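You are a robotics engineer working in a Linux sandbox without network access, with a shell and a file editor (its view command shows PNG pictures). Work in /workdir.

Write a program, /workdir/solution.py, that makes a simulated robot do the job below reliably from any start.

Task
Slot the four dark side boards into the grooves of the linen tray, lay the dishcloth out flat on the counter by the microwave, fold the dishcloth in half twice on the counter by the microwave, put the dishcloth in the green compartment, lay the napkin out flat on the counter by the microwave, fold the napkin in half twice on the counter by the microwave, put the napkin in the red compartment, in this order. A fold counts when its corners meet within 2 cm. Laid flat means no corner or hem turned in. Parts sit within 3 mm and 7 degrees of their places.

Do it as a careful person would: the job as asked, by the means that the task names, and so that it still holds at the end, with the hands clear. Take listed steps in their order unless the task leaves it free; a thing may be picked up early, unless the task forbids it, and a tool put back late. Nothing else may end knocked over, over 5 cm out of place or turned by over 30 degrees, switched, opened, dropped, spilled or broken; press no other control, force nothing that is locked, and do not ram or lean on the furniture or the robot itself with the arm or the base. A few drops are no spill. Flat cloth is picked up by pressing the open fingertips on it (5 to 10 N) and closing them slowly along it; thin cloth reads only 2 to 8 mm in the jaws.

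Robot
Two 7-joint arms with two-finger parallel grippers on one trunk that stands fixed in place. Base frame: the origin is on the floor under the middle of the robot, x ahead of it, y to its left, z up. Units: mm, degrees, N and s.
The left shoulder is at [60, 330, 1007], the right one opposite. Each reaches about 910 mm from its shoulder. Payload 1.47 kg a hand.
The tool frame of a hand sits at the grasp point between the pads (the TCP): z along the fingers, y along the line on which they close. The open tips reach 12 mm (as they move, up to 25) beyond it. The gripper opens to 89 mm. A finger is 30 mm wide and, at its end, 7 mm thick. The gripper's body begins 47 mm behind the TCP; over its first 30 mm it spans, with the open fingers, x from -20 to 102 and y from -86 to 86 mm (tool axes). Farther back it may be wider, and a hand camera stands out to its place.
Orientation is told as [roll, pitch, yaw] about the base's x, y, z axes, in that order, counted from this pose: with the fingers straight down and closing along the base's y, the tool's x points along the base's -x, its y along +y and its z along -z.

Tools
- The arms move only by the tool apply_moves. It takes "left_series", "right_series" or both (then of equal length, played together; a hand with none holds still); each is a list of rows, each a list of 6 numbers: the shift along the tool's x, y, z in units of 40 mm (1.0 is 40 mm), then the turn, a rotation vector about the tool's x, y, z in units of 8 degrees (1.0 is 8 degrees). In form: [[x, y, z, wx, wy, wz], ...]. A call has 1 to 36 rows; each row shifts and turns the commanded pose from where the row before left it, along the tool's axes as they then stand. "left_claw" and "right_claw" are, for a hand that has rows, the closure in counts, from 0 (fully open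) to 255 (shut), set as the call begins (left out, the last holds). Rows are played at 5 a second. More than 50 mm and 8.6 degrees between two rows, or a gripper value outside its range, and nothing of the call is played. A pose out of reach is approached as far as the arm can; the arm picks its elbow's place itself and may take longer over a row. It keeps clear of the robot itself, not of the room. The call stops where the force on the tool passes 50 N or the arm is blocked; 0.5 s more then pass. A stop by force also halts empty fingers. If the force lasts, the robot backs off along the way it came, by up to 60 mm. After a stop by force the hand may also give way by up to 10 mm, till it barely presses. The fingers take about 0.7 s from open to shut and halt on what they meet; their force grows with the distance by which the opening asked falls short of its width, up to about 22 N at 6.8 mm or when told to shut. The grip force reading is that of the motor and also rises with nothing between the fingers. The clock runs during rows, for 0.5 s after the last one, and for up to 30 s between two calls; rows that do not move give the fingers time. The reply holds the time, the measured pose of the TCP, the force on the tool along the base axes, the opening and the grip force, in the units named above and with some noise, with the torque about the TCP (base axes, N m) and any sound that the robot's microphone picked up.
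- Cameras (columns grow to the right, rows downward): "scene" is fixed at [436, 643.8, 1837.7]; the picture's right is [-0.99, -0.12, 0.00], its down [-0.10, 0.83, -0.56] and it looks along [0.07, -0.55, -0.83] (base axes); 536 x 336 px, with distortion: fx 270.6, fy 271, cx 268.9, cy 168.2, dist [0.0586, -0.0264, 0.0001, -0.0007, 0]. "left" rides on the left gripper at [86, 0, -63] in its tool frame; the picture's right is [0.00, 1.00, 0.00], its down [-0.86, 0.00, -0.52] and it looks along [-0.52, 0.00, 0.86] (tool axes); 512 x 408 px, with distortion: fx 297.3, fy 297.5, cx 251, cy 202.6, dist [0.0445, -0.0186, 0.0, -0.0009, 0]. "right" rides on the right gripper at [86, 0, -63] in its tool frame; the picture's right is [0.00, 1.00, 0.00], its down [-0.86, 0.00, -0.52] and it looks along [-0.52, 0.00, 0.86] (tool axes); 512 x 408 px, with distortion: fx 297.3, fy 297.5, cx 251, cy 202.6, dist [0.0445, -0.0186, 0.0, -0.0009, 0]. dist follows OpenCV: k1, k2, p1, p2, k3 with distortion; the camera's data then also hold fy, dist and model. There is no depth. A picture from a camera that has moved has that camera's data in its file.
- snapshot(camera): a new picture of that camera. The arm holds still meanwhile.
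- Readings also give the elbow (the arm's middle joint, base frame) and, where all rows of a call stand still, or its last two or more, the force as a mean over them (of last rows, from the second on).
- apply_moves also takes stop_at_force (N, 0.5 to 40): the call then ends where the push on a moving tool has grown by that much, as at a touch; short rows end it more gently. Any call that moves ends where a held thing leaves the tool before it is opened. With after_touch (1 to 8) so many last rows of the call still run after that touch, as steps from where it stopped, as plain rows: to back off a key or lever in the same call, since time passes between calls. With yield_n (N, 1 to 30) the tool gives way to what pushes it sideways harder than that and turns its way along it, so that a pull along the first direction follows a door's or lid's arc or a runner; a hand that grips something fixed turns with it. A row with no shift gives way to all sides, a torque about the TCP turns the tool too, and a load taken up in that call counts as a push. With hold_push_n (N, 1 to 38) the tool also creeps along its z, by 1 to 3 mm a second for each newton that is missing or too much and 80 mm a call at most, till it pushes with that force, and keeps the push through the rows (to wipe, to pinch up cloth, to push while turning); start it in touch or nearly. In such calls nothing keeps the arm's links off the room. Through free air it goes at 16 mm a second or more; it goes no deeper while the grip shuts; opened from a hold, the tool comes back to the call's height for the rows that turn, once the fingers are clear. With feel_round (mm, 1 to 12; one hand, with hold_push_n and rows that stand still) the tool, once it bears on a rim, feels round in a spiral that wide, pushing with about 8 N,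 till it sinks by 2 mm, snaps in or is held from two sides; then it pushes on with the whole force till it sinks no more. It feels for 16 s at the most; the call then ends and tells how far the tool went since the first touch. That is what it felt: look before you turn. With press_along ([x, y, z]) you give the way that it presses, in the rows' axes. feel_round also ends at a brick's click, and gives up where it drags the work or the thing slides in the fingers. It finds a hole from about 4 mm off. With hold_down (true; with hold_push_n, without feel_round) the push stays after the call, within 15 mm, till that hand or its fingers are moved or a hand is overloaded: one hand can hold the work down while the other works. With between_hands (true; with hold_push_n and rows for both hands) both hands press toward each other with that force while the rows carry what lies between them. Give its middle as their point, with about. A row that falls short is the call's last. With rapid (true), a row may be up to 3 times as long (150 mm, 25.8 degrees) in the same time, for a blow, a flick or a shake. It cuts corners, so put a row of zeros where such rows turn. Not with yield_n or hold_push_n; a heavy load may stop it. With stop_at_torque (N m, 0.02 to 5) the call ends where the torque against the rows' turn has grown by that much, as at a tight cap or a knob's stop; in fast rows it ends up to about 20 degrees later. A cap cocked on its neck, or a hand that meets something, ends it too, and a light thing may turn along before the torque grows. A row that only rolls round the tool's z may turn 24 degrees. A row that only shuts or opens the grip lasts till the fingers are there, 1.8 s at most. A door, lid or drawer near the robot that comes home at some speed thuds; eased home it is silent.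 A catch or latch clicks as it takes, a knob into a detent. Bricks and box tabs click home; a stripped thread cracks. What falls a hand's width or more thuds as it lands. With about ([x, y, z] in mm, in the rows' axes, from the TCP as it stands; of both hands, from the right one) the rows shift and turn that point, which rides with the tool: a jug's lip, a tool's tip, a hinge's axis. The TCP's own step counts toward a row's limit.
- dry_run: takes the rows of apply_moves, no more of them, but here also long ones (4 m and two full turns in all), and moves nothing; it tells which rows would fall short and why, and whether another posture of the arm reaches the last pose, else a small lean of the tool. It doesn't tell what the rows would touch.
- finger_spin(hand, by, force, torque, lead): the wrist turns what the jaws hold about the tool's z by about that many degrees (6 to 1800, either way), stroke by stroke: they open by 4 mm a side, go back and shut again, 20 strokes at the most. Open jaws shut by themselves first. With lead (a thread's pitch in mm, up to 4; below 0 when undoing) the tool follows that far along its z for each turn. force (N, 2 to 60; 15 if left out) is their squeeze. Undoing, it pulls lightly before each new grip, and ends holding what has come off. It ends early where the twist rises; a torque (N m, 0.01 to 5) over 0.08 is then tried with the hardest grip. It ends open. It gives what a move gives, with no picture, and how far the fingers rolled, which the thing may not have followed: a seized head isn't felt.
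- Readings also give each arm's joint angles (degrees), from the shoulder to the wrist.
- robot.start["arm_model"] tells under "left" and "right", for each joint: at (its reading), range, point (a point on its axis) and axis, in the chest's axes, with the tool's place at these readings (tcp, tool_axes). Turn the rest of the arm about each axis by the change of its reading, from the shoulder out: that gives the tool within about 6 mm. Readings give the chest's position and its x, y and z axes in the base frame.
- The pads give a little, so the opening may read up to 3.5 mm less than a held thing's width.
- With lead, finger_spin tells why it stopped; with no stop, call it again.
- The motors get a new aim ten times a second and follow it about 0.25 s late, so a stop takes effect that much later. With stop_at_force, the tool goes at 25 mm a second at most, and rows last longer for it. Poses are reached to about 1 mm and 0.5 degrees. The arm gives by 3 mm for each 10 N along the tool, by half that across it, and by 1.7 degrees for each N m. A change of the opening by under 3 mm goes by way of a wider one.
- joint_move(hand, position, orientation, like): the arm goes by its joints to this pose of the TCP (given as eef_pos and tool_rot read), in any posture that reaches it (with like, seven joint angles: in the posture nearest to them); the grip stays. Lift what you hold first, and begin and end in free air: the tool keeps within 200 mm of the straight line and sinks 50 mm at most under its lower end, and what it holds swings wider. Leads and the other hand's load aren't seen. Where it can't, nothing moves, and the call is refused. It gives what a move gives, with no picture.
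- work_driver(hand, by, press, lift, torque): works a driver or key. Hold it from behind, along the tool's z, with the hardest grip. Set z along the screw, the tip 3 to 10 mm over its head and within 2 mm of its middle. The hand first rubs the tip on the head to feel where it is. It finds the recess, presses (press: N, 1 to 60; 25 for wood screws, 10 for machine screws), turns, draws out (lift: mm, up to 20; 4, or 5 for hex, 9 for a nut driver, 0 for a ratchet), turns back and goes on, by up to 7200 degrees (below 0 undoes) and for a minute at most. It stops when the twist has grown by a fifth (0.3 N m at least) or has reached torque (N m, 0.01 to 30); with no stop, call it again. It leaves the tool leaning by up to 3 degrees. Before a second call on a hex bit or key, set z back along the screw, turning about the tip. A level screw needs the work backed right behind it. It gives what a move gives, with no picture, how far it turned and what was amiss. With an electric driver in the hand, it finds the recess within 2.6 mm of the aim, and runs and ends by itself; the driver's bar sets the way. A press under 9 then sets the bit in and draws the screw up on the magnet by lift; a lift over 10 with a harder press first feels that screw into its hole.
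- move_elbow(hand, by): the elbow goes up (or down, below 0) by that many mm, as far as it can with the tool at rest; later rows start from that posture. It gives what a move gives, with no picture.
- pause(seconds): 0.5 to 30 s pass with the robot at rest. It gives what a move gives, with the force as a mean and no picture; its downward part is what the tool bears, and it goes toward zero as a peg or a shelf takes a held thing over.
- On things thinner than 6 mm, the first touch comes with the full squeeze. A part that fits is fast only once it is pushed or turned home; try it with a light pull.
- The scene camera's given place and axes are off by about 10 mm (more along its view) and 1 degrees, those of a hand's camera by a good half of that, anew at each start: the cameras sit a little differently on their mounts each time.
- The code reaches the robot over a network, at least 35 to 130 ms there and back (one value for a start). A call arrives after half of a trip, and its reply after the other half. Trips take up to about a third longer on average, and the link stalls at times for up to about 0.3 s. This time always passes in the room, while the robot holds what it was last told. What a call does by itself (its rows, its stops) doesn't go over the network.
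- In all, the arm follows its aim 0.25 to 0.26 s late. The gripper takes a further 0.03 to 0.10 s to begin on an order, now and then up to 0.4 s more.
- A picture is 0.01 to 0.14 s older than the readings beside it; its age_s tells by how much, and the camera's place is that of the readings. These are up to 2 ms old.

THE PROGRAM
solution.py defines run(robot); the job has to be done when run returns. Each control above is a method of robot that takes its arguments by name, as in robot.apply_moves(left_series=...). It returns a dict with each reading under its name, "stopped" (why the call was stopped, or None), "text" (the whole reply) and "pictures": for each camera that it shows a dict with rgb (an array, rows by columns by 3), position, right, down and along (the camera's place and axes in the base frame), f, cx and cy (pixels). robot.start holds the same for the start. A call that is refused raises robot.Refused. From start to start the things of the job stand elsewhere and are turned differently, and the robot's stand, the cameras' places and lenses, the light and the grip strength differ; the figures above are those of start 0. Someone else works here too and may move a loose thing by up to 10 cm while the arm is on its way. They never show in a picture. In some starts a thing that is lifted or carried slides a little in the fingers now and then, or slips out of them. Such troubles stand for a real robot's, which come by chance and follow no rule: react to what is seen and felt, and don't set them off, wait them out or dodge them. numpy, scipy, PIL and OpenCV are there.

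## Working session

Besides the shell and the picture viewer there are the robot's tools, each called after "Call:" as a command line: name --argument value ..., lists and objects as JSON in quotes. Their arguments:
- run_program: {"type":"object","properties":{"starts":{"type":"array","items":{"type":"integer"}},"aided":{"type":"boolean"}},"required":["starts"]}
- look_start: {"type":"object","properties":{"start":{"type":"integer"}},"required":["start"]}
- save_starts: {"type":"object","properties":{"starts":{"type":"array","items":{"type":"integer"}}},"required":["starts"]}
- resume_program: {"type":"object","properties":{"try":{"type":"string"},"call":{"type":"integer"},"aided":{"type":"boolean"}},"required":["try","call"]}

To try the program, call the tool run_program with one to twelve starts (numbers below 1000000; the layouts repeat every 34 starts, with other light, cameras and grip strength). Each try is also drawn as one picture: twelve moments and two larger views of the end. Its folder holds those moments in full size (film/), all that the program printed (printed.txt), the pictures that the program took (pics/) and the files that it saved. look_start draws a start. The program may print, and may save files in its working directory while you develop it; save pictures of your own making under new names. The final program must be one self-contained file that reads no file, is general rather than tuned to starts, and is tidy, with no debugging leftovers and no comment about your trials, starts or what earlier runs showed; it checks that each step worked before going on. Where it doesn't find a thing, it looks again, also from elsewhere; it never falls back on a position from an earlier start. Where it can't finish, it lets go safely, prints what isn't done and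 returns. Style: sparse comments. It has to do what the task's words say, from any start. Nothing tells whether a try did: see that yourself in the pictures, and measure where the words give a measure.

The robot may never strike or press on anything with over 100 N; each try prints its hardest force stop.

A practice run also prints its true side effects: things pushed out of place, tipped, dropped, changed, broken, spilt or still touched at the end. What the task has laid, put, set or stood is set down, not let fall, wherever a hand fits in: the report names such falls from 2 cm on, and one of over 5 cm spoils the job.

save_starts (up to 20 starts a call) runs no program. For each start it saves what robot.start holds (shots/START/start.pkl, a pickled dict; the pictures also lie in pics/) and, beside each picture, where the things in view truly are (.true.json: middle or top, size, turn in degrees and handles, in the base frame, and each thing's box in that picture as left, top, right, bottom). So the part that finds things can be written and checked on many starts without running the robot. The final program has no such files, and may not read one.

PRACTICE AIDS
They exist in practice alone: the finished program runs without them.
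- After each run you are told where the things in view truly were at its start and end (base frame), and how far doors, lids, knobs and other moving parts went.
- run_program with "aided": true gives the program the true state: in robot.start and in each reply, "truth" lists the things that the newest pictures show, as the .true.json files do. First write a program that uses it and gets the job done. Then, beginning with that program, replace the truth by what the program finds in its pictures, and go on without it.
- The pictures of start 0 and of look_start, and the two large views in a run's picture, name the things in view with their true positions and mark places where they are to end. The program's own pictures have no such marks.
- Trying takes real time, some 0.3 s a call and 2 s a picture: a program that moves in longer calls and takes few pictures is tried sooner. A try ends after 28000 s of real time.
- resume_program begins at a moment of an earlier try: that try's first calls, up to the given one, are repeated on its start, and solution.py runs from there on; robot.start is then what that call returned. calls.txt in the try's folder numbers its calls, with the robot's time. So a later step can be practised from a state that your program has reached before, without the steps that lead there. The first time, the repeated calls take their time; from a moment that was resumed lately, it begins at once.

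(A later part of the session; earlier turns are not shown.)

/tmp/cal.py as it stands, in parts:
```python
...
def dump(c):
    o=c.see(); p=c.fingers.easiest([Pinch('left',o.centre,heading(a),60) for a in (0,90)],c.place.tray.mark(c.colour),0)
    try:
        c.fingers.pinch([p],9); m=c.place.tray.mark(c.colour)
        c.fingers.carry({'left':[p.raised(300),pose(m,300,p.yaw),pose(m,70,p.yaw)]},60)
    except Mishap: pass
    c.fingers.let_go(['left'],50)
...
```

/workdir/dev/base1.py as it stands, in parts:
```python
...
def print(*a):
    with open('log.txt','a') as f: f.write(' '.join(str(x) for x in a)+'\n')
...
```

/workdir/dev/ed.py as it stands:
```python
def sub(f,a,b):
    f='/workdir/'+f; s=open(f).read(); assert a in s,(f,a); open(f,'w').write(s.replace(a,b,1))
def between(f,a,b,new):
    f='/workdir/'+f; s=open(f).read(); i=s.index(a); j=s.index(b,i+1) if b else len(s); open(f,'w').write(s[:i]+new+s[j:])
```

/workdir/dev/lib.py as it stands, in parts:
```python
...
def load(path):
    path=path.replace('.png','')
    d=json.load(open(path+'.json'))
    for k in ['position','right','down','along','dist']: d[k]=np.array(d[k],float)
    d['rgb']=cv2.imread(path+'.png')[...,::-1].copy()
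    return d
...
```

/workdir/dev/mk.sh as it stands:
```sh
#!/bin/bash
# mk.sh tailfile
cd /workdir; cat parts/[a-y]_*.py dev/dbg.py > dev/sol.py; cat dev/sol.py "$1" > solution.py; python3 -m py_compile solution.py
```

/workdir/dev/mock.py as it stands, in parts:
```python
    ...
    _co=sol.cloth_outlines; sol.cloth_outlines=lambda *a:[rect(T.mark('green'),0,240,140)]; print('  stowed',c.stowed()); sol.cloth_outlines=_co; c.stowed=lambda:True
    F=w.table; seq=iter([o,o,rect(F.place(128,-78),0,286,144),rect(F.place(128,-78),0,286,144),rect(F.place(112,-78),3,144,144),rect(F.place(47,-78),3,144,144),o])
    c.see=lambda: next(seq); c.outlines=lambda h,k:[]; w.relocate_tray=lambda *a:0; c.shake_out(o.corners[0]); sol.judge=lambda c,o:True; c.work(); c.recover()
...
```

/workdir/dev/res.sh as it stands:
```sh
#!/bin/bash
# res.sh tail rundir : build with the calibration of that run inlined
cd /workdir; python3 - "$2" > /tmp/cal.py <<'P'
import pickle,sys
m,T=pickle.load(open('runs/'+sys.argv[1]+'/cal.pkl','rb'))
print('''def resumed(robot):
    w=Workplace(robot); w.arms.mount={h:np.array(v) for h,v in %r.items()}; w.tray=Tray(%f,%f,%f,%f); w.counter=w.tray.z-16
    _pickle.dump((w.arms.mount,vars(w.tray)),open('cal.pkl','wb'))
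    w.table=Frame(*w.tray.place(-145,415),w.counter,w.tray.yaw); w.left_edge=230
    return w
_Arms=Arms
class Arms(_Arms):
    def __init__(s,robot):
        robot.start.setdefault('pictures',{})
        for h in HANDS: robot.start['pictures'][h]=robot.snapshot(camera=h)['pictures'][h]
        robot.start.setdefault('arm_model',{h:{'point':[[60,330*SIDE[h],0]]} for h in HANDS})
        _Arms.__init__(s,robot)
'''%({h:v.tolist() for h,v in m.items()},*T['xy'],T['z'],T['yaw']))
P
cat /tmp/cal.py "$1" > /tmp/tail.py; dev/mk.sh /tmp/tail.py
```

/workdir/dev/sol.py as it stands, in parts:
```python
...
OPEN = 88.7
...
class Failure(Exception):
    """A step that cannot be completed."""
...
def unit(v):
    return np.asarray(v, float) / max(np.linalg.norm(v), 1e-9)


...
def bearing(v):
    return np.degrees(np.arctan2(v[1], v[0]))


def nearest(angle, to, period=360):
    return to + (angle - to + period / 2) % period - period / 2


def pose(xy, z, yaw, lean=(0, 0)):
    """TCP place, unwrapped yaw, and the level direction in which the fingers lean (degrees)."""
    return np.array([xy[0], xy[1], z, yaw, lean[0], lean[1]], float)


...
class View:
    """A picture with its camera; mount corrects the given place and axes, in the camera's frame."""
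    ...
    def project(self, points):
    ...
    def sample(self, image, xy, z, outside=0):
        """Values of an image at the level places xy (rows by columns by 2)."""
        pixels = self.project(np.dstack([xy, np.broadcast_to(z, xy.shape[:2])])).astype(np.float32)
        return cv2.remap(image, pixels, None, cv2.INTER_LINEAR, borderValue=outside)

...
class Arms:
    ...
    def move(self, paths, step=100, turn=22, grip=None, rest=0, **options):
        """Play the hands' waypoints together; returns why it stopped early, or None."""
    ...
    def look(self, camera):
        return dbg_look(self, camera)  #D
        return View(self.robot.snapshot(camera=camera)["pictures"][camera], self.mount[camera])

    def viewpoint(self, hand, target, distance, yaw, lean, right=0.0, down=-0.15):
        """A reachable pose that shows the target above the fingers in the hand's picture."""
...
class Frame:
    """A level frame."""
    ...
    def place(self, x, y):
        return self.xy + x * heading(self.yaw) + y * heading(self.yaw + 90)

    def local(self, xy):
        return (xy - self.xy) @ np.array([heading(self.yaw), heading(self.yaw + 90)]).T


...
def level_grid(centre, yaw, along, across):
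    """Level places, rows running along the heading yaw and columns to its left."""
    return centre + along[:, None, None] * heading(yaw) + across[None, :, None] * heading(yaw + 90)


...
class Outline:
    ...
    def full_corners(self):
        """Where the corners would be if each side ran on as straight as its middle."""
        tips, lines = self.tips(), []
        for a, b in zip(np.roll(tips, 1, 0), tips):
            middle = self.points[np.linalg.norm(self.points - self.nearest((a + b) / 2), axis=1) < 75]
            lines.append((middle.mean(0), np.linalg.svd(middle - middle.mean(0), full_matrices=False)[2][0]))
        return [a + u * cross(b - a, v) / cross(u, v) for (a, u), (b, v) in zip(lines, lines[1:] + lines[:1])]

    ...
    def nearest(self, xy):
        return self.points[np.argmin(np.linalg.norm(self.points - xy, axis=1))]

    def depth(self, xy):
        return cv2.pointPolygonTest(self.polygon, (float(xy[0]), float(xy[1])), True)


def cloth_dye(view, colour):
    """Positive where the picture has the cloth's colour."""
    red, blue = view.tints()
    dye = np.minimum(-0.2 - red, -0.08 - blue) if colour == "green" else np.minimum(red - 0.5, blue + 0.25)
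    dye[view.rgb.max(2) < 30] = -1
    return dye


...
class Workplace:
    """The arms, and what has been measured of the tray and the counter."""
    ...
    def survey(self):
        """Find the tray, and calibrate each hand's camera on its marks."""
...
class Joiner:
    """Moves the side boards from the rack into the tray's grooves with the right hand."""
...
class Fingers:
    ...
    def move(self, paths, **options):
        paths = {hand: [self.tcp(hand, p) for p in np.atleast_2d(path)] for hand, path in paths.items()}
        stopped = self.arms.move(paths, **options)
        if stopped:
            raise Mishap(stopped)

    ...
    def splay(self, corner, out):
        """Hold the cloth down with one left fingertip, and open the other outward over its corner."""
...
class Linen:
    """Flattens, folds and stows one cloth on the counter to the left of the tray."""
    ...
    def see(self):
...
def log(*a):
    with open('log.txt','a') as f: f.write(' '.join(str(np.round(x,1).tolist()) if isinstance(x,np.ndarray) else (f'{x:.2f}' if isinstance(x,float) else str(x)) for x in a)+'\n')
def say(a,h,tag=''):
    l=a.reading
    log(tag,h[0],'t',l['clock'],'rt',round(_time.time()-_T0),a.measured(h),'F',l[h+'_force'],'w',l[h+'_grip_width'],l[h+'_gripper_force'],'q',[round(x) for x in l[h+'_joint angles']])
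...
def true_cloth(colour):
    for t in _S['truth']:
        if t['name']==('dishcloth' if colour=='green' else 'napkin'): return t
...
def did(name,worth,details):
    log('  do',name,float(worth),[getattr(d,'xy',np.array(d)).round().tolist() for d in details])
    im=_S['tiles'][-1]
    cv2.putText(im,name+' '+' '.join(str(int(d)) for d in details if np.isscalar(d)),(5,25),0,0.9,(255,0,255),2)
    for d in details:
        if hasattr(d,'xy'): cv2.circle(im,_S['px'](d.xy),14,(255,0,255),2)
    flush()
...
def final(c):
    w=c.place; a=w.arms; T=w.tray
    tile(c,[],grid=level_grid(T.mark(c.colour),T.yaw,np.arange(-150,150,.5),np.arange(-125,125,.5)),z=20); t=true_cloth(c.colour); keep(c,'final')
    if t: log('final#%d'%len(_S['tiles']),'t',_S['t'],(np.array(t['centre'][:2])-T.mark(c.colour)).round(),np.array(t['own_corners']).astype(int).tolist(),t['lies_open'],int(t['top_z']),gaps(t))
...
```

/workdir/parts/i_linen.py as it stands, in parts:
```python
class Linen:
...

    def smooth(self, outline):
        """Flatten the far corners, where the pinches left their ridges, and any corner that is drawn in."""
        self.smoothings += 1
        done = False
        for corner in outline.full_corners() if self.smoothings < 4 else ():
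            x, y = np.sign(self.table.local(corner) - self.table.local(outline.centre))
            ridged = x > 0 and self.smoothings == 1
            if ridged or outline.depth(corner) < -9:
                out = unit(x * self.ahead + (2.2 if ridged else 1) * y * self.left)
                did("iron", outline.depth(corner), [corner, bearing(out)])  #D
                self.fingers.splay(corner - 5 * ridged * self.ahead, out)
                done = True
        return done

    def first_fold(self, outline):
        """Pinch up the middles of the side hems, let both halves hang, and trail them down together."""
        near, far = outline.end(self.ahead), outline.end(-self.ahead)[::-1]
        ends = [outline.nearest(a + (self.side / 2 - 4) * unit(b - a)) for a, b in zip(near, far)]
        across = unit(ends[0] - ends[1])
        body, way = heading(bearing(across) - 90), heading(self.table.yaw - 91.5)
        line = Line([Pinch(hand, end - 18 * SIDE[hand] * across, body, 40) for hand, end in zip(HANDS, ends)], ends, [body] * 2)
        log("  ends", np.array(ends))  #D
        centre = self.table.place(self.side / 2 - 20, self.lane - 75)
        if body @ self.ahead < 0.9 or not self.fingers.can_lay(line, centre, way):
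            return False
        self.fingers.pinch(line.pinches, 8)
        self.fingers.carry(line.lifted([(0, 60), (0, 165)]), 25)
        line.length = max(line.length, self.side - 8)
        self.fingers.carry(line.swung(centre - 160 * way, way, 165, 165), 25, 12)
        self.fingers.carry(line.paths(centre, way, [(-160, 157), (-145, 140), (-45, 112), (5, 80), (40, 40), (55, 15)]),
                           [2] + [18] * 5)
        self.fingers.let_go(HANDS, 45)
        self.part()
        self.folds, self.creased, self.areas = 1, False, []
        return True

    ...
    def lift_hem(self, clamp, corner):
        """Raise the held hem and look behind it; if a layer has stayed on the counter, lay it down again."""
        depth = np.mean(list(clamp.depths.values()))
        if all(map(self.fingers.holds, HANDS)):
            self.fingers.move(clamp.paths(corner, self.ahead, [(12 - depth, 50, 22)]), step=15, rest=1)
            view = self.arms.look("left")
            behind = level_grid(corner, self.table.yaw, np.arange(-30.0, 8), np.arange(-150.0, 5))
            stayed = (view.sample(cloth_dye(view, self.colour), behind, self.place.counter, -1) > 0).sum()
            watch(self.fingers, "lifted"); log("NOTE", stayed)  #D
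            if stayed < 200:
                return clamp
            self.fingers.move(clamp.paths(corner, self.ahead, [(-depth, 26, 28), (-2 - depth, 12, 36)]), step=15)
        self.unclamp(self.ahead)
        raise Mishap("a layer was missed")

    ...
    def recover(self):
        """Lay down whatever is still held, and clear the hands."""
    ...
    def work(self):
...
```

```bash
cd /workdir && cat dev/st.py dev/fs.py && python3 dev/st.py 4 0.75 054/48#5,6,7,8 054/34#14,15,16,18; grep -A12 "see#6 " runs/054_start48/log.txt | cut -c1-220
```

```text
import sys,cv2,numpy as np
# st.py cols scale run/start#tile[,tile..] ... (work region, with the counter's edge)
cols=int(sys.argv[1]); sc=float(sys.argv[2]); ims=[]; run=None
for k in sys.argv[3:]:
    if '/' in k: run,k=k.split('/')
    s,ns=k.split('#')
    for n in ns.split(','):
        a=cv2.imread(f'/workdir/runs/{run}_start{s}/tile{int(n):02d}.jpg')
        a[544,::3]=(255,255,0); a=a[170:590,80:500]
        a=cv2.resize(a,None,fx=sc,fy=sc,interpolation=cv2.INTER_AREA); cv2.putText(a,s+'#'+n,(2,14),0,0.5,(255,0,255),1); ims.append(a)
while len(ims)%cols: ims.append(np.zeros_like(ims[0]))
cv2.imwrite('/workdir/dev/v.png',np.vstack([np.hstack(ims[i:i+cols]) for i in range(0,len(ims),cols)]))
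import sys,glob,re,ast,numpy as np
# fs.py runs : fold statistics in table coordinates
OFF={**{k:(50,50) for k in (3,7,8,12,20,23,25)},**{k:(-50,50) for k in (5,15,30)},14:(-50,-50),33:(0,100)}
out=[]; f=lambda v:','.join('%d'%x for x in v)
for r in sys.argv[1].split(','):
  for d in sorted(glob.glob(f'/workdir/runs/{r}_start*')):
    s=int(d.split('start')[-1]); o=np.array([*OFF.get(s%34,(0,0)),0])+[360,270,910]; rec=None; st=0; opt='P'
    for l in open(d+'/log.txt'):
        m=re.match(r'(see|final)#(\d+) .*?(\[\[.*\]\]) ([0-9.]+) \d+ ?(.*)',l)
        if m:
            C=np.array(ast.literal_eval(m.group(3)))-o; n=m.group(2); g=m.group(5).replace('GAP','G').replace(' ','/')
            if st==3: rec.append('|| '+g+' '+' '.join(f(C[i]-C[FL]) for i in (NL,NR,FR))); st=4
            if m.group(1)=='final' and st>=4: rec.append('F '+g); st=0
        elif l.startswith(('NOTE A','NOTE P')): opt=l[5]
        elif l.startswith('  ends'):
            e=np.array(ast.literal_eval(l[7:])); NL,NR,FL,FR=[np.argmax(C[:,:2]@w) for w in((-1,1),(-1,-1),(1,1),(1,-1))]
            if opt=='A': NL,NR,FL,FR=FL,NL,FR,NR
            rec=['N' if max(np.sort(np.linalg.norm(C[:,None]-C,axis=2))[:,2])>289 else 'D',opt,'z'+f(C[[NR,FR,FL,NL],2]),r[1:]+'/%d#%s'%(s,n),'L%d'%np.linalg.norm(e[0]-e[1])]; out.append(rec); st=1
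        elif l.startswith('  hem'):
            w=[float(x) for x in l.split()[2:]]
            if 'left' in l: hl=w
            else: hr=w
        elif l.startswith('  w shut'):
            w=re.search(r'\]\] (\[.*?\])|None (\[.*?\])',l); w=(w.group(1) or w.group(2)).replace(' ','')
            if st==1: rec.append('far %s %s near %s %s h%s/%s w%s'%(f(C[FL][:2]),f(C[NL]-C[FL]),f(C[FR]),f(C[NR]-C[FR]),f(hl[2:3]),f(hr[2:3]),w)); st=2
            elif st==4: rec.append('h%s/%s w%s'%(f(hl[2:3]),f(hr[2:3]),w)); st=5
        elif l.startswith('  w laid') and st==2: st=3
for r in sorted(out): print(*r)
see#6 t 142.70 75064 [[392, 385, 919], [377, 108, 915], [658, 84, 911], [665, 364, 925]] 0.97 925 
  flat? 274 [279.0, 268.0] dent 6 [0, 5, 3, -1]
  ends [[533.0, 368.0], [517.0, 94.1]]
shut l t 160.80 rt 651 [535.7, 348.9, 936.2, 266.7, 0.3, 0.2] F [0.0, -0.4, 7.6] w 2.10 13.70 q [-8, 3, 6, 119, 0, 58, 85]
shut r t 160.80 rt 651 [517.8, 112.5, 936.4, -93.1, 0.4, 0.4] F [0.8, 0.2, 7.1] w 2.80 13.60 q [34, 35, 14, 74, -9, 71, -38]
untwisted [38, -16, -38, 96, -10, 97, 0] r t 184.20 rt 740 [453.5, -398.3, 1171.7, -180.3, -0.2, -0.5] F [-0.1, -0.3, -0.8] w 88.60 0.00 q [-10, -12, 0, 96, 0, 96, -9]
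see#7 t 184.20 38661 [[585, 277, 932], [309, 288, 919], [302, 289, 915], [578, 247, 911]] 0.50 932 GAP2 8 37
  folded? [140.0, 290.0] 0.95
crease l t 191.00 rt 758 [568.7, 131.1, 937.3, 180.1, 0.2, 0.0] F [0.2, 1.2, 0.4] w 0.00 22.90 q [-31, 29, 63, 101, -28, 68, 40]
crease r t 191.00 rt 758 [330.2, 140.3, 937.0, -180.2, 0.3, 16.3] F [-0.3, 0.1, 0.0] w 0.00 20.80 q [15, 9, 44, 119, 3, 41, 56]
see#8 t 197.90 38896 [[586, 276, 929], [309, 287, 919], [302, 288, 915], [578, 247, 911]] 0.50 929 GAP2 8 35
  folded? [142.0, 288.0] 0.95
  hem left 67.00 11.00 12.52 5.03
```

View /workdir/dev/v.png

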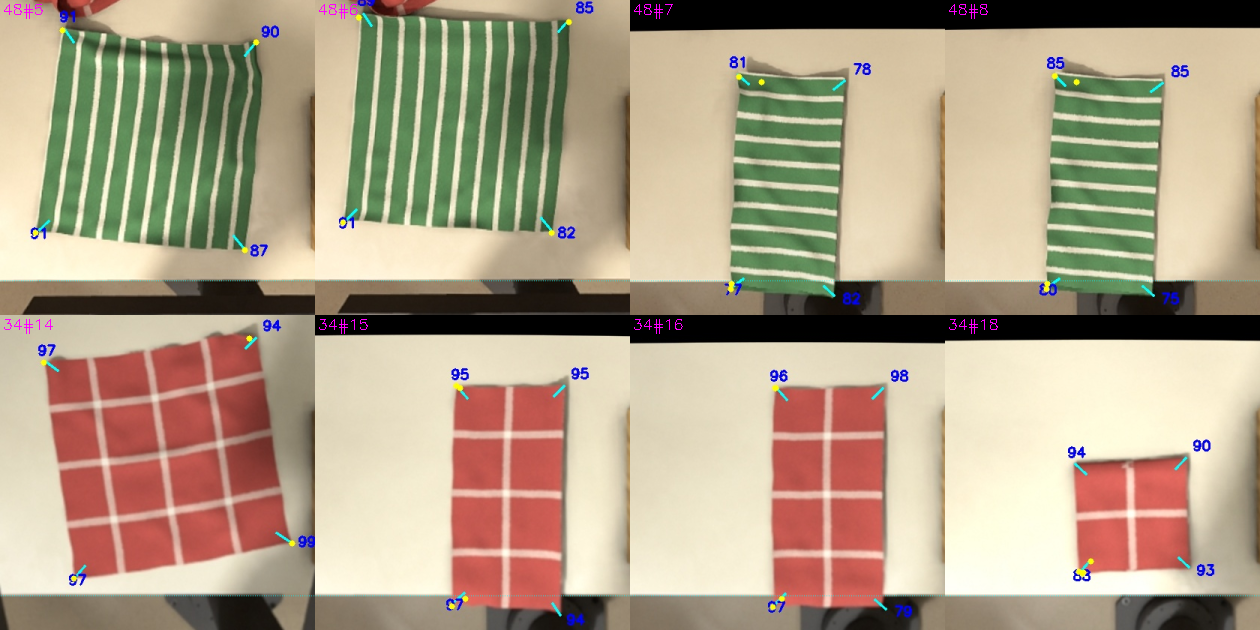

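```bash
cd /workdir && ls -lt dev/t_e*.py | head -8 | awk '{print $8,$9}' | tr '\n' ' '; for n in 17 16 15; do echo "== $n"; cat dev/t_e$n.py | cut -c1-200 | head -24; done; cat dev/curl.py
```

```text
23:42 dev/t_e17.py 22:07 dev/t_e16.py 21:56 dev/t_e15.py 21:35 dev/t_e14.py 21:22 dev/t_e13.py 19:29 dev/t_e12.py 18:11 dev/t_e11.py 17:37 dev/t_e10.py == 17
def trial(robot):
    w=resumed(robot); a=w.arms; c=Linen(w,'green'); F=c.fingers; _S['watch']=1
    o=c.see(); at={}
    lg=F.let_go
    def let_go(hands,opening=OPEN): at.update({h:a.aim[h].copy() for h in hands}); lg(hands,opening)
    F.let_go=let_go
    c.first_fold(o); o=c.see(); way=-c.left
    log('at',at['left'],at['right'], c.table.local(o.points)[:,1].min()+c.table.xy[1])
    y=c.table.local(o.points)[:,1].min()
    paths={h:[pose(c.table.place(x,y)+al*way,z,at[h][3]) for al,z in ((-16,70),(-16,14),(-6,11),(2,6),(5,0),(5,0),(5,70))] for h,x in (('left',245),('right',17))}
    F.move({h:shifted(p[0],(40*SIDE[h],0),60) for h,p in paths.items()},grip=0)
    F.move({h:p[:6] for h,p in paths.items()},step=[40,20,5,5,3,3],rest=2)
    for h in HANDS: say(a,h,'press')
    F.move({h:p[6:] for h,p in paths.items()},step=30); c.part()
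    c.put_away(); final(c)
== 16
_ff=Linen.first_fold
def ff(c,o):
    a=c.arms; F=c.fingers
    far=o.end(-c.ahead)[::-1]; outs=[unit(c.ahead+s*1.0*c.left) for s in (1,-1)]
    def close(tag):
        for i,k in enumerate(far):
            a.move({'left':a.viewpoint('left',np.r_[k-20*outs[i],910],160,180,(20,0),0,-0.2)},grip=OPEN,rest=1); v=a.look('left')
            cv2.imwrite(f'c{c.colour[0]}{tag}{i}.jpg',v.rgb[30:270,130:380,::-1])
        t=true_cloth(c.colour); log('  close',tag,np.array(t['own_corners']).astype(int).tolist(),t['lies_open'],t['top_z'])
    close('a')
    if _S['var']:
        for k,out in zip(far,outs):
            yaw=nearest(bearing(out)+45,180,90); p=[pose(k+d*out,z,yaw) for d,z in ((-70,50),(-70,3),(35,3),(35,50))]
            F.move({'left':p[:2]},step=[70,20],grip=22); say(a,'left','down'); F.move({'left':p[2:]},step=[10,30])
        close('b'); o=c.see()
    _ff(c,o)
Linen.first_fold=ff
def trial(robot):
    w=Workplace(robot); a=w.arms; w.survey(); w.find_table()
    _pickle.dump((a.mount,vars(w.tray)),open('cal.pkl','wb'))
    _S['var']=int(robot.start['pictures']['scene']['position'][0])%2
    for colour in ('green','red'):
        _S['var']^=1; log('VAR',_S['var'])
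        c=Linen(w,colour); c.put_away(); final(c)
== 15
def trial(robot):
    _S['watch']=1; w=resumed(robot); c=Linen(w,'green'); a=w.arms; F=c.fingers; o=c.see()
    far=o.end(-c.ahead)[::-1]; outs=[unit(c.ahead+s*1.5*c.left) for s in (1,-1)]
    def close(tag):
        for i,k in enumerate(far):
            a.move({'left':a.viewpoint('left',np.r_[k-20*outs[i],910],150,180,(45,0),0,-0.2)},grip=OPEN,rest=1); v=a.look('left')
            cv2.imwrite(f'c{i}{tag}.jpg',v.rgb[:290,70:440,::-1])
        t=true_cloth('green'); log(tag,np.array(t['own_corners']).astype(int).tolist(),t['lies_open'],t['top_z'])
    close('a')
    for k,out in zip(far,outs):
        yaw=nearest(bearing(out)+45,180,90); p=[pose(k+d*out,z,yaw) for d,z in ((-70,50),(-70,3),(35,3),(35,50))]
        F.move({'left':p[:2]},step=[70,20],grip=22); say(a,'left','down'); F.move({'left':p[2:]},step=[10,30])
    close('b')
    for k,out in zip(far,outs):
        yaw=nearest(bearing(out),180,180); p=[pose(k+d*out,z,yaw) for d,z in ((-50,50),(-50,4),(-8,4),(-8,-3),(-8,50))]
        F.move({'left':p[:4]},step=[70,20,10,4],grip=0,rest=3); say(a,'left','press'); F.move({'left':p[4]},step=30)
    close('c')
    c.first_fold(c.see())
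    c.second_fold(c.take_hem(c.see())); c.stow(c.take_hem(c.see())); final(c)
import sys,glob,re,ast,numpy as np
# curl.py runs : corner heights in the last flat state, with each corner's pinch history
for r in sys.argv[1].split(','):
  for d in sorted(glob.glob(f'/workdir/runs/{r}_start*')):
    H=['']*4; who={}
    for l in open(d+'/log.txt'):
        m=re.match(r'(see|final)#(\d+) .*?(\[\[.*\]\]) ([0-9.]+)',l)
        if m:
            C=np.array(ast.literal_eval(m.group(3))); n=m.group(2); who={}
            if m.group(1)=='final' or m.group(4)=='0.2': H=['']*4
        elif l.startswith(('  do drag','  do spread')):
            a=ast.literal_eval(l[l.index('['):]); k='D' if 'drag' in l else 'S'; who={}
            for h,p in zip('lr',a):
                if isinstance(p,list):
                    e=np.linalg.norm(C[:,:2]-p,axis=1)
                    if e.min()<25: who[h]=(e.argmin(),k+h+'(z%d)'%(C[e.argmin(),2]-910))
        elif l.startswith('shut') and l[5] in who:
            i,k=who[l[5]]; H[i]+=k+'%.1f'%float(re.search(r' w (\S+)',l).group(1))+' '
        elif l.startswith('  ends'):
            who={}; I=[np.argmax(C[:,:2]@w) for w in((1,1),(1,-1),(-1,1),(-1,-1))]
            print(r[1:]+'/'+d.split('start')[-1]+'#'+n,' | '.join('%s %d %s'%(t,C[i,2]-910,H[i]) for t,i in zip(('FL','FR','NL','NR'),I) if H[i] or C[i,2]>912))
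```

```bash
cd /workdir && grep -nE " (271|296)\.[0-9]" runs/054_start34/calls.txt | cut -c1-150; head -3 runs/054_start34/calls.txt | cut -c1-200; grep -E "see#(3|4|13|14) " runs/054_start34/log.txt; grep -E "see#(5|6) " runs/054_start48/log.txt; grep -nE " (53|77)\.[0-9]" runs/054_start34/calls.txt | cut -c1-150
```

```text
160:160 271.6 s joint_move
161:161 271.6 s snapshot
180:180 296.5 s apply_moves
181:181 296.6 s snapshot
1 2.7 s apply_moves
2 4.5 s apply_moves
3 4.6 s snapshot
see#3 t 53.70 74215 [[693, 135, 915], [417, 122, 911], [400, 404, 911], [677, 402, 922]] 0.96 924 
see#4 t 77.70 75765 [[699, 138, 914], [417, 122, 911], [400, 404, 911], [683, 411, 921]] 0.98 921 
see#13 t 271.60 75067 [[433, 82, 911], [696, 154, 931], [668, 395, 911], [380, 374, 911]] 0.91 936 
see#14 t 296.50 80510 [[430, 85, 911], [703, 142, 926], [671, 416, 911], [383, 376, 911]] 0.97 926 
see#5 t 118.20 72159 [[378, 376, 919], [354, 97, 915], [631, 81, 911], [647, 339, 925]] 0.93 925 
see#6 t 142.70 75064 [[392, 385, 919], [377, 108, 915], [658, 84, 911], [665, 364, 925]] 0.97 925 
32:32 53.7 s joint_move
33:33 53.7 s snapshot
53:53 77.7 s apply_moves
54:54 77.7 s snapshot
```

```bash
cd /workdir && grep -nE " 142\.[0-9]" runs/054_start48/calls.txt | cut -c1-150; python3 dev/curl.py 054 | cut -c1-200; cat > dev/t_e18.py <<'E'
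def trial(robot):
    w=resumed(robot); a=w.arms; c=Linen(w,'green' if a.reading['clock']<200 else 'red'); F=c.fingers; o=c.see()
    K=np.array(true_cloth(c.colour)['own_corners']); i=np.argmax(K[:,2]); k=min(o.full_corners(),key=lambda p:np.linalg.norm(p-K[i,:2]))
    x,y=np.sign(c.table.local(k)-c.table.local(o.centre)); n=[0]
    def close(tag):
        ims=[]
        for yaw,lean in ((180,(55,0)),(90,(0,-50))):
            a.move({'left':a.viewpoint('left',np.r_[k-20*unit([x,y]),915],190,yaw,lean,0,-0.2)},grip=OPEN,rest=1); v=a.look('left')
            u=v.project(np.r_[k-25*unit([x,y]),915]).astype(int); ims.append(cv2.getRectSubPix(v.rgb,(200,110),(float(u[0]),float(u[1])))[...,::-1])
        cv2.imwrite('c%d.jpg'%n[0],np.vstack(ims)); n[0]+=1
        t=true_cloth(c.colour); log('EXP',tag,(np.array(t['own_corners'])[i]-np.r_[k,910]).round(),t['lies_open'],t['top_z'])
        a.move({'left':pose(k,1060,180)})
    close('before')
    F.splay(k-5*y*c.left,unit(2.2*x*c.ahead+y*c.left)); close('splay x')
    for out,d in ((unit([x,y]),12),(unit([0,y]),14),(unit([x,0]),14)):
        yaw=nearest(bearing(out),180,180); at=k-12*np.array([x,y])
        p=[pose(at+d*out,z,yaw) for d,z in ((-25,50),(-25,14),(-12,10),(0,3),(0,-6),(0,50))]
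        F.move({'left':p[:5]},step=[70,20,10,4,3],grip=0,rest=8); say(a,'left','press'); F.move({'left':p[5]},step=30); close('press %d'%bearing(out))
E
dev/res.sh dev/t_e18.py 054_start34
```

```text
91:91 142.7 s apply_moves
92:92 142.8 s snapshot
54/15#9 FL 1 Dl(z1)2.5 Sr(z1)8.4 Sl(z1)2.7  | FR 1 Dl(z19)3.8 Dl(z1)3.4 Dl(z1)2.8 Sr(z1)3.0  | NR 1 Dl(z1)2.9 
54/2#8 FL 3 Dl(z19)3.4 Dl(z1)2.3 Sr(z1)2.7 Sl(z1)7.8  | FR 1 Sr(z1)4.4  | NL 1 Sr(z1)2.9 Sl(z1)8.8  | NR 5 
54/22#8 FL 1 Sl(z1)4.1  | FR 1 Dl(z19)4.0 Sr(z3)3.0 Sr(z1)2.6  | NR 1 Sl(z1)2.3 Dl(z1)10.9 
54/22#17 FL 1 Sl(z1)2.3  | FR 14 Sl(z1)2.3 Dl(z1)10.9 Dl(z3)2.8 Sr(z1)2.4  | NL 1 Sl(z1)4.1 Dl(z1)2.8  | NR 1 Dl(z19)4.0 Sr(z3)3.0 Sr(z1)2.6 
54/26#11 FL 1 Sl(z1)2.9  | FR 9 Dl(z3)2.1 Sr(z1)6.7  | NL 1 Sr(z1)3.0 Dl(z1)3.1 Sr(z5)3.8 Sl(z6)4.5  | NR 1 Dl(z19)3.5 Sr(z1)2.9 
54/34#4 FL 11 Dl(z1)5.1 Sl(z1)2.9  | FR 4 Sr(z4)2.3 
54/34#14 FL 1 Sl(z1)2.0  | FR 16 Dl(z3)2.0 Sr(z1)2.1 
54/35#4 FL 11 Sl(z4)3.2  | FR 1 Sr(z1)2.6  | NL 1 Dl(z1)4.0 
54/35#14 FL 1 Sl(z1)1.8  | FR 11 Dl(z3)2.1 Sr(z1)1.7 
54/37#17 FL 1 Dl(z1)9.4 Sr(z1)8.5 Dl(z3)3.1 Sr(z1)2.1 Dl(z1)2.5 Sl(z1)2.4  | FR 8 Sl(z1)2.9  | NL 1 Dl(z19)6.3 Sr(z1)2.6  | NR 0 Dl(z1)2.3 Dl(z1)2.9 Dl(z3)2.1 Dl(z4)3.9 Sr(z22)1.7 Dl(z19)2.6 
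54/39#7 FL 1 Sr(z1)3.1 Sl(z1)2.4  | FR 1 Sr(z1)2.7  | NL 1 Sr(z3)3.6  | NR 1 Dl(z1)3.4 Sl(z1)2.1 
54/48#6 FL 15 Sl(z1)2.9  | FR 1 Sr(z1)2.7 Sr(z1)2.8  | NL 9 Dl(z19)3.2 Sl(z1)9.8 Sl(z4)0.8  | NR 5 
54/48#16 FL 1 Sr(z1)2.7 Sr(z1)2.8 Sl(z1)2.0  | FR 12 Dl(z2)2.8 Sr(z1)11.7  | NL 1 Sl(z1)2.9  | NR 1 Dl(z19)3.2 Sl(z1)9.8 Sl(z4)0.8 
54/56#6 FL 1 Dl(z1)2.6 Sl(z1)2.2 Sl(z1)2.4  | FR 6 Sr(z3)3.7 Sr(z27)3.2  | NL 1 Dl(z1)3.2 
54/67#8 FL 1 Sr(z1)2.6 Sl(z1)2.7  | FR 1 Dl(z1)2.3 Dl(z4)2.7 Sr(z1)2.6  | NR 1 Dl(z3)2.9 
54/67#16 FL 1 Sr(z1)2.6 Sl(z1)2.7 Sl(z1)2.2  | FR 5 Dl(z3)1.8 Sr(z3)2.1  | NL 1 Dl(z1)2.3 Dl(z4)2.7 Sr(z1)2.6  | NR 1 Dl(z3)2.9 
54/7#8 FL 1 Sr(z1)2.6 Sl(z3)9.2  | FR 1 Dl(z19)6.9 Dl(z1)5.5 Dl(z2)4.2 Sr(z1)2.7  | NR 1 Dl(z1)2.3 
54/7#18 FL 1 Sl(z1)2.3  | FR 4 Dl(z1)2.3 Dl(z3)0.0 Dl(z1)2.4 Sr(z1)2.5  | NL 1 Sr(z1)2.6 Sl(z3)9.2  | NR 1 Dl(z19)6.9 Dl(z1)5.5 Dl(z2)4.2 Sr(z1)2.7 
```

Call:
resume_program --try "054_start34" --call 180 --aided true

```text
start 34: the program ran to its end; ended at 366 s after 46 calls; force stops 0; side effects: none; picture: runs/055_start34/film.png
truly, at the start (base frame, mm): side board middle [509.0, -393.0, 942.0], turned -4.0 degrees; side board middle [506.0, -427.0, 942.0], turned -4.0 degrees; side board middle [504.0, -461.0, 942.0], turned -4.0 degrees; side board middle [501.0, -495.0, 942.0], turned -4.0 degrees; dishcloth middle [631.0, 150.0, 929.0], its own corners [[591.0, 243.0, 929.0], [698.0, 179.0, 911.0], [693.0, 146.0, 920.0], [516.0, 171.0, 911.0]], 26% lying open; counter by the microwave top [630.0, 250.0, 910.0], turned -90.0 degrees; green compartment top [502.0, -242.0, 926.0], turned -90.0 degrees; napkin middle [775.0, 393.0, 933.0], its own corners [[786.0, 369.0, 911.0], [751.0, 288.0, 913.0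], [796.0, 324.0, 911.0], [776.0, 477.0, 911.0]], 20% lying open; red compartment top [502.0, -48.0, 926.0], turned -90.0 degrees; linen tray middle [505.0, -145.0, 933.0], turned -90.0 degrees; slotted rack middle [505.0, -444.0, 918.0], turned -94.0 degrees
truly, at the end (base frame, mm): side board middle [509.0, -393.0, 942.0], turned -4.0 degrees; side board middle [506.0, -427.0, 942.0], turned -4.0 degrees; side board middle [504.0, -461.0, 942.0], turned -4.0 degrees; side board middle [501.0, -495.0, 942.0], turned -4.0 degrees; dishcloth middle [490.0, -237.0, 930.0], its own corners [[416.0, -176.0, 936.0], [420.0, -177.0, 937.0], [415.0, -175.0, 927.0], [415.0, -179.0, 935.0]], 26% lying open; counter by the microwave top [630.0, 250.0, 910.0], turned -90.0 degrees; green compartment top [502.0, -242.0, 926.0], turned -90.0 degrees; napkin middle [549.0, 251.0, 911.0], its own corners [[432.0, 83.0, 911.0], [714.0, 135.0, 921.0], [672.0, 417.0, 911.0], [384.0, 374.0, 911.0]], 98% lying open; red compartment top [502.0, -48.0, 926.0], turned -90.0 degrees; microwave power dial middle [890.0, 66.0, 1105.0], turned to 180.0 degrees (shut 0.0, open 180.0); microwave door middle [918.0, 296.0, 1052.0], turned to 0.0 degrees (shut 0.0, open 100.0); slotted rack middle [505.0, -444.0, 918.0], turned -94.0 degrees; bread slice middle [710.0, -113.0, 928.0]; ham slice middle [821.0, -111.0, 923.0]; cheddar strip middle [457.0, -572.0, 920.0], turned -2.0 degrees; cheddar strip middle [553.0, -572.0, 920.0], turned 2.0 degrees
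truly, parts that move: left cabinet drawer slides from 0 (shut) to 475 (open) mm: 0 at the start, 0 to 0 on the way, 0 at the end; microwave door turns from 0 (shut) to 100 (open) degrees: 0 at the start, 0 to 0 on the way, 0 at the end; microwave timer dial turns from 0 (shut) to 300 (open) degrees: 0 at the start, 0 to 0 on the way, 0 at the end; microwave power dial turns from 0 (shut) to 180 (open) degrees: 180 at the start, 180 to 180 on the way, 180 at the end; microwave turntable turns from 0 (shut) to 90 (open) degrees: 0 at the start, 0 to 0 on the way, 0 at the end; middle cabinet drawer slides from 0 (shut) to 475 (open) mm: 0 at the start, 0 to 0 on the way, 0 at the end
```

```bash
cd /workdir; grep -E "EXP|^press" runs/055_start34/log.txt | cut -c1-140; python3 -c "
import cv2,numpy as np
cv2.imwrite('dev/v.png',cv2.resize(np.hstack([cv2.imread('runs/055_start34/c%d.jpg'%i) for i in (0,1,4)]),None,fx=2,fy=2,interpolation=cv2.INTER_CUBIC))"
```

```text
EXP before [-6.0, 10.0, 16.0] 0.97 926.00
EXP splay x [4.0, 3.0, 11.0] 0.98 921.00
press l t 331.20 rt 1112 [696.8, 143.5, 935.6, 134.9, 0.3, -0.0] F [-0.5, 0.0, 10.3] w 0.10 20.60 q [-132, -62, 108, 58, 57, 91, -51]
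EXP press -45 [4.0, 3.0, 10.0] 0.98 920.00
press l t 343.70 rt 1130 [696.1, 142.9, 935.6, 89.9, 0.3, -0.0] F [-0.7, 0.2, 8.6] w 0.10 22.70 q [-131, -62, 107, 59, 58, 91, -96]
EXP press -90 [5.0, 3.0, 10.0] 0.98 920.00
press l t 357.20 rt 1151 [697.5, 144.6, 935.5, 180.0, 0.3, 0.1] F [-1.9, 0.4, 8.3] w 0.10 23.30 q [-131, -68, 95, 57, 69, 97, -8]
EXP press 0 [5.0, 3.0, 11.0] 0.98 921.00
```

View /workdir/dev/v.png

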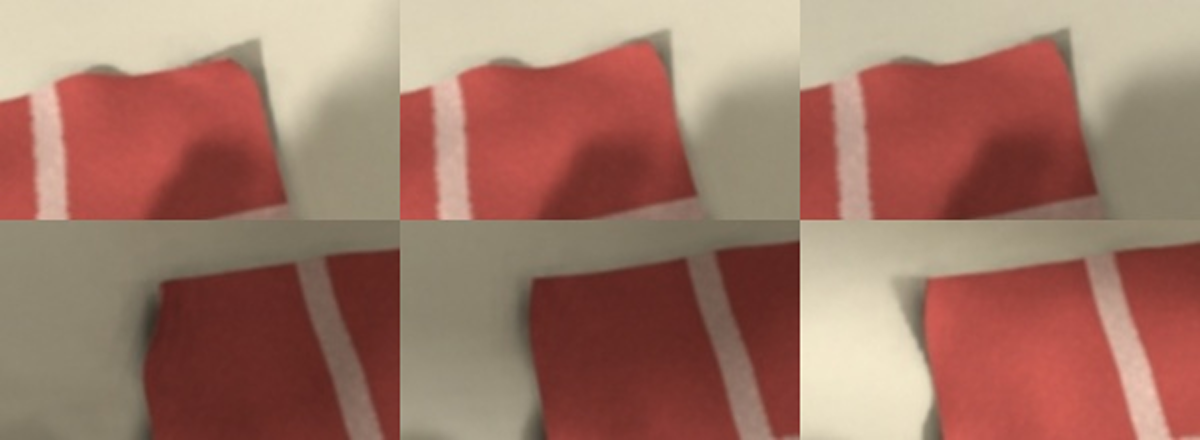

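```bash
cd /workdir && python3 - <<'E'
import sys,glob,pickle,os; sys.path.insert(0,'/workdir/dev'); os.chdir('/tmp')
from sol import *
for r in ('053','054'):
  for d in sorted(glob.glob(f'/workdir/runs/{r}_start*')):
    out=[]
    for x in sorted(glob.glob(d+'/k*.pkl')):
        k=pickle.load(open(x,'rb'))
        if k['kind']=='see': P=k['extra']
        if k['kind']!='lifted': continue
        T=Frame(*k['tray']['xy'],910,k['tray']['yaw']); xx,yy=T.local(P).T; c=T.place(0,yy[xx<max(xx.min(),0)+25].max()); v=View(k['picture'],k['mount'])
        m=v.sample(cloth_dye(v,k['colour']),level_grid(c,T.yaw,np.arange(-30.,8),np.arange(-150.,5)),910,-1)>0
        if m.sum(): out.append('f%d R%d L%d'%(k['folds'],m[:,:80].sum(),m[:,80:].sum()))
    if out: print(d[-11:],out)
E
grep -E "hem|w shut|w lifted|w laid|see#1[012]" runs/054_start48/log.txt | sed -n 6,16p | cut -c1-170
```

```text
/053_start2 ['f2 R2015 L1465']
053_start35 ['f2 R406 L0']
053_start37 ['f2 R108 L0']
053_start48 ['f2 R1352 L5']
053_start67 ['f2 R1195 L0']
054_start48 ['f2 R364 L1075', 'f1 R8 L0']
054_start56 ['f2 R249 L0']
see#10 t 232.10 18863 [[330, 281, 911], [340, 280, 926], [336, 280, 925], [331, 277, 920]] 0.26 929 GAP4 18
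  hem left 62.00 11.00 -22.00 -99.00
  hem right 62.00 107.00 -25.00 -99.00
see#11 t 240.60 18536 [[294, 288, 897], [294, 288, 920], [290, 288, 917], [287, 285, 911]] 0.26 928 GAP4 23
  hem left 70.00 11.00 22.00 20.00
  hem right 70.00 108.00 24.00 21.00
  w shut [[289, 266, 901], [301, 269, 935], [300, 267, 936], [287, 264, 926]] [2.8, 4.5] [[1, 0, 1], [0, -1, 4]] [3, 3]
  w lifted [[279, 247, 928], [318, 269, 984], [317, 268, 986], [284, 252, 956]] [2.8, 4.5] [[0, 0, -1], [1, 0, 0]] [3, 2]
  w laid [[282, 259, 898], [300, 269, 943], [299, 267, 944], [277, 254, 923]] [2.8, 4.5] [[0, 0, 0], [0, 0, -1]] [4, 3]
see#12 t 273.10 18670 [[294, 262, 887], [287, 270, 916], [283, 270, 914], [277, 257, 902]] 0.26 929 GAP4 30
  hem left 64.00 11.00 14.94 15.00
```

```bash
cd /workdir && python3 - <<'E'
import sys; sys.path.insert(0,'dev')
from ed import *
L='parts/i_linen.py'
sub(L,"if stayed < 200:","if stayed < 450:")
between(L,"    def smooth(self, outline):","    def first_fold",'''    def smooth(self, outline):
        """Stroke the pinched far corners flat along each of their hems, and any corner that is drawn in."""
        self.smoothings += 1
        done = False
        for corner in outline.full_corners() if self.smoothings < 4 else ():
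            x, y = np.sign(self.table.local(corner) - self.table.local(outline.centre))
            ridged = x > 0 and self.smoothings < 3
            if ridged or outline.depth(corner) < -9:
                along, across = np.roll([x * self.ahead, y * self.left], self.smoothings, 0)
                did("iron", outline.depth(corner), [corner, bearing(along)])  #D
                self.fingers.splay(corner - 5 * ridged * across, unit(across + (2.2 if ridged else 1) * along))
                done = True
        return done

''')
open('dev/t_all.py','w').write('''def trial(robot):
    w=Workplace(robot); a=w.arms; w.survey()
    _pickle.dump((a.mount,vars(w.tray)),open('cal.pkl','wb')); j=Joiner(w)
    try: j.work()
    except Failure as f: log('FAIL boards',f); j.recover()
    say(a,'right','BOARDS')
    for colour in ('green','red'):
        c=Linen(w,colour); see=c.see
        def see2():
            if a.reading['clock']>900: raise Failure('time')
            return see()
        c.see=see2; c.work(); final(c)
''')
E
dev/mk.sh dev/t_all.py && python3 dev/mock.py 2>&1 | grep -v spread | tail -4
```

```text
  File "/workdir/dev/mock.py", line 43, in <lambda>
    c.see=lambda: next(seq); c.outlines=lambda h,k:[]; w.relocate_tray=lambda *a:0; c.shake_out(o.corners[0]); sol.judge=lambda c,o:True; c.work(); c.recover()
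                  ~~~~^^^^^
StopIteration
```

```bash
cd /workdir && sed -i 's/seq=iter(\[o,o,rect/seq=iter([o,o,o,rect/' dev/mock.py && python3 dev/mock.py 2>&1 | grep -v spread | tail -14; grep iron /tmp/mock/log.txt | head -4
```

```text
(0, 0)
  stowed False
(50, 50)
  stowed False
(0, 100)
  stowed False
(-50, -50)
  stowed False
(-50, 50)
  stowed False
  do iron -0.00 [[672.0, 128.0], -90.0]
  do iron -0.00 [[672.0, 412.0], 90.0]
  do iron -0.00 [[672.0, 128.0], 0.0]
  do iron -0.00 [[672.0, 412.0], 0.0]
```

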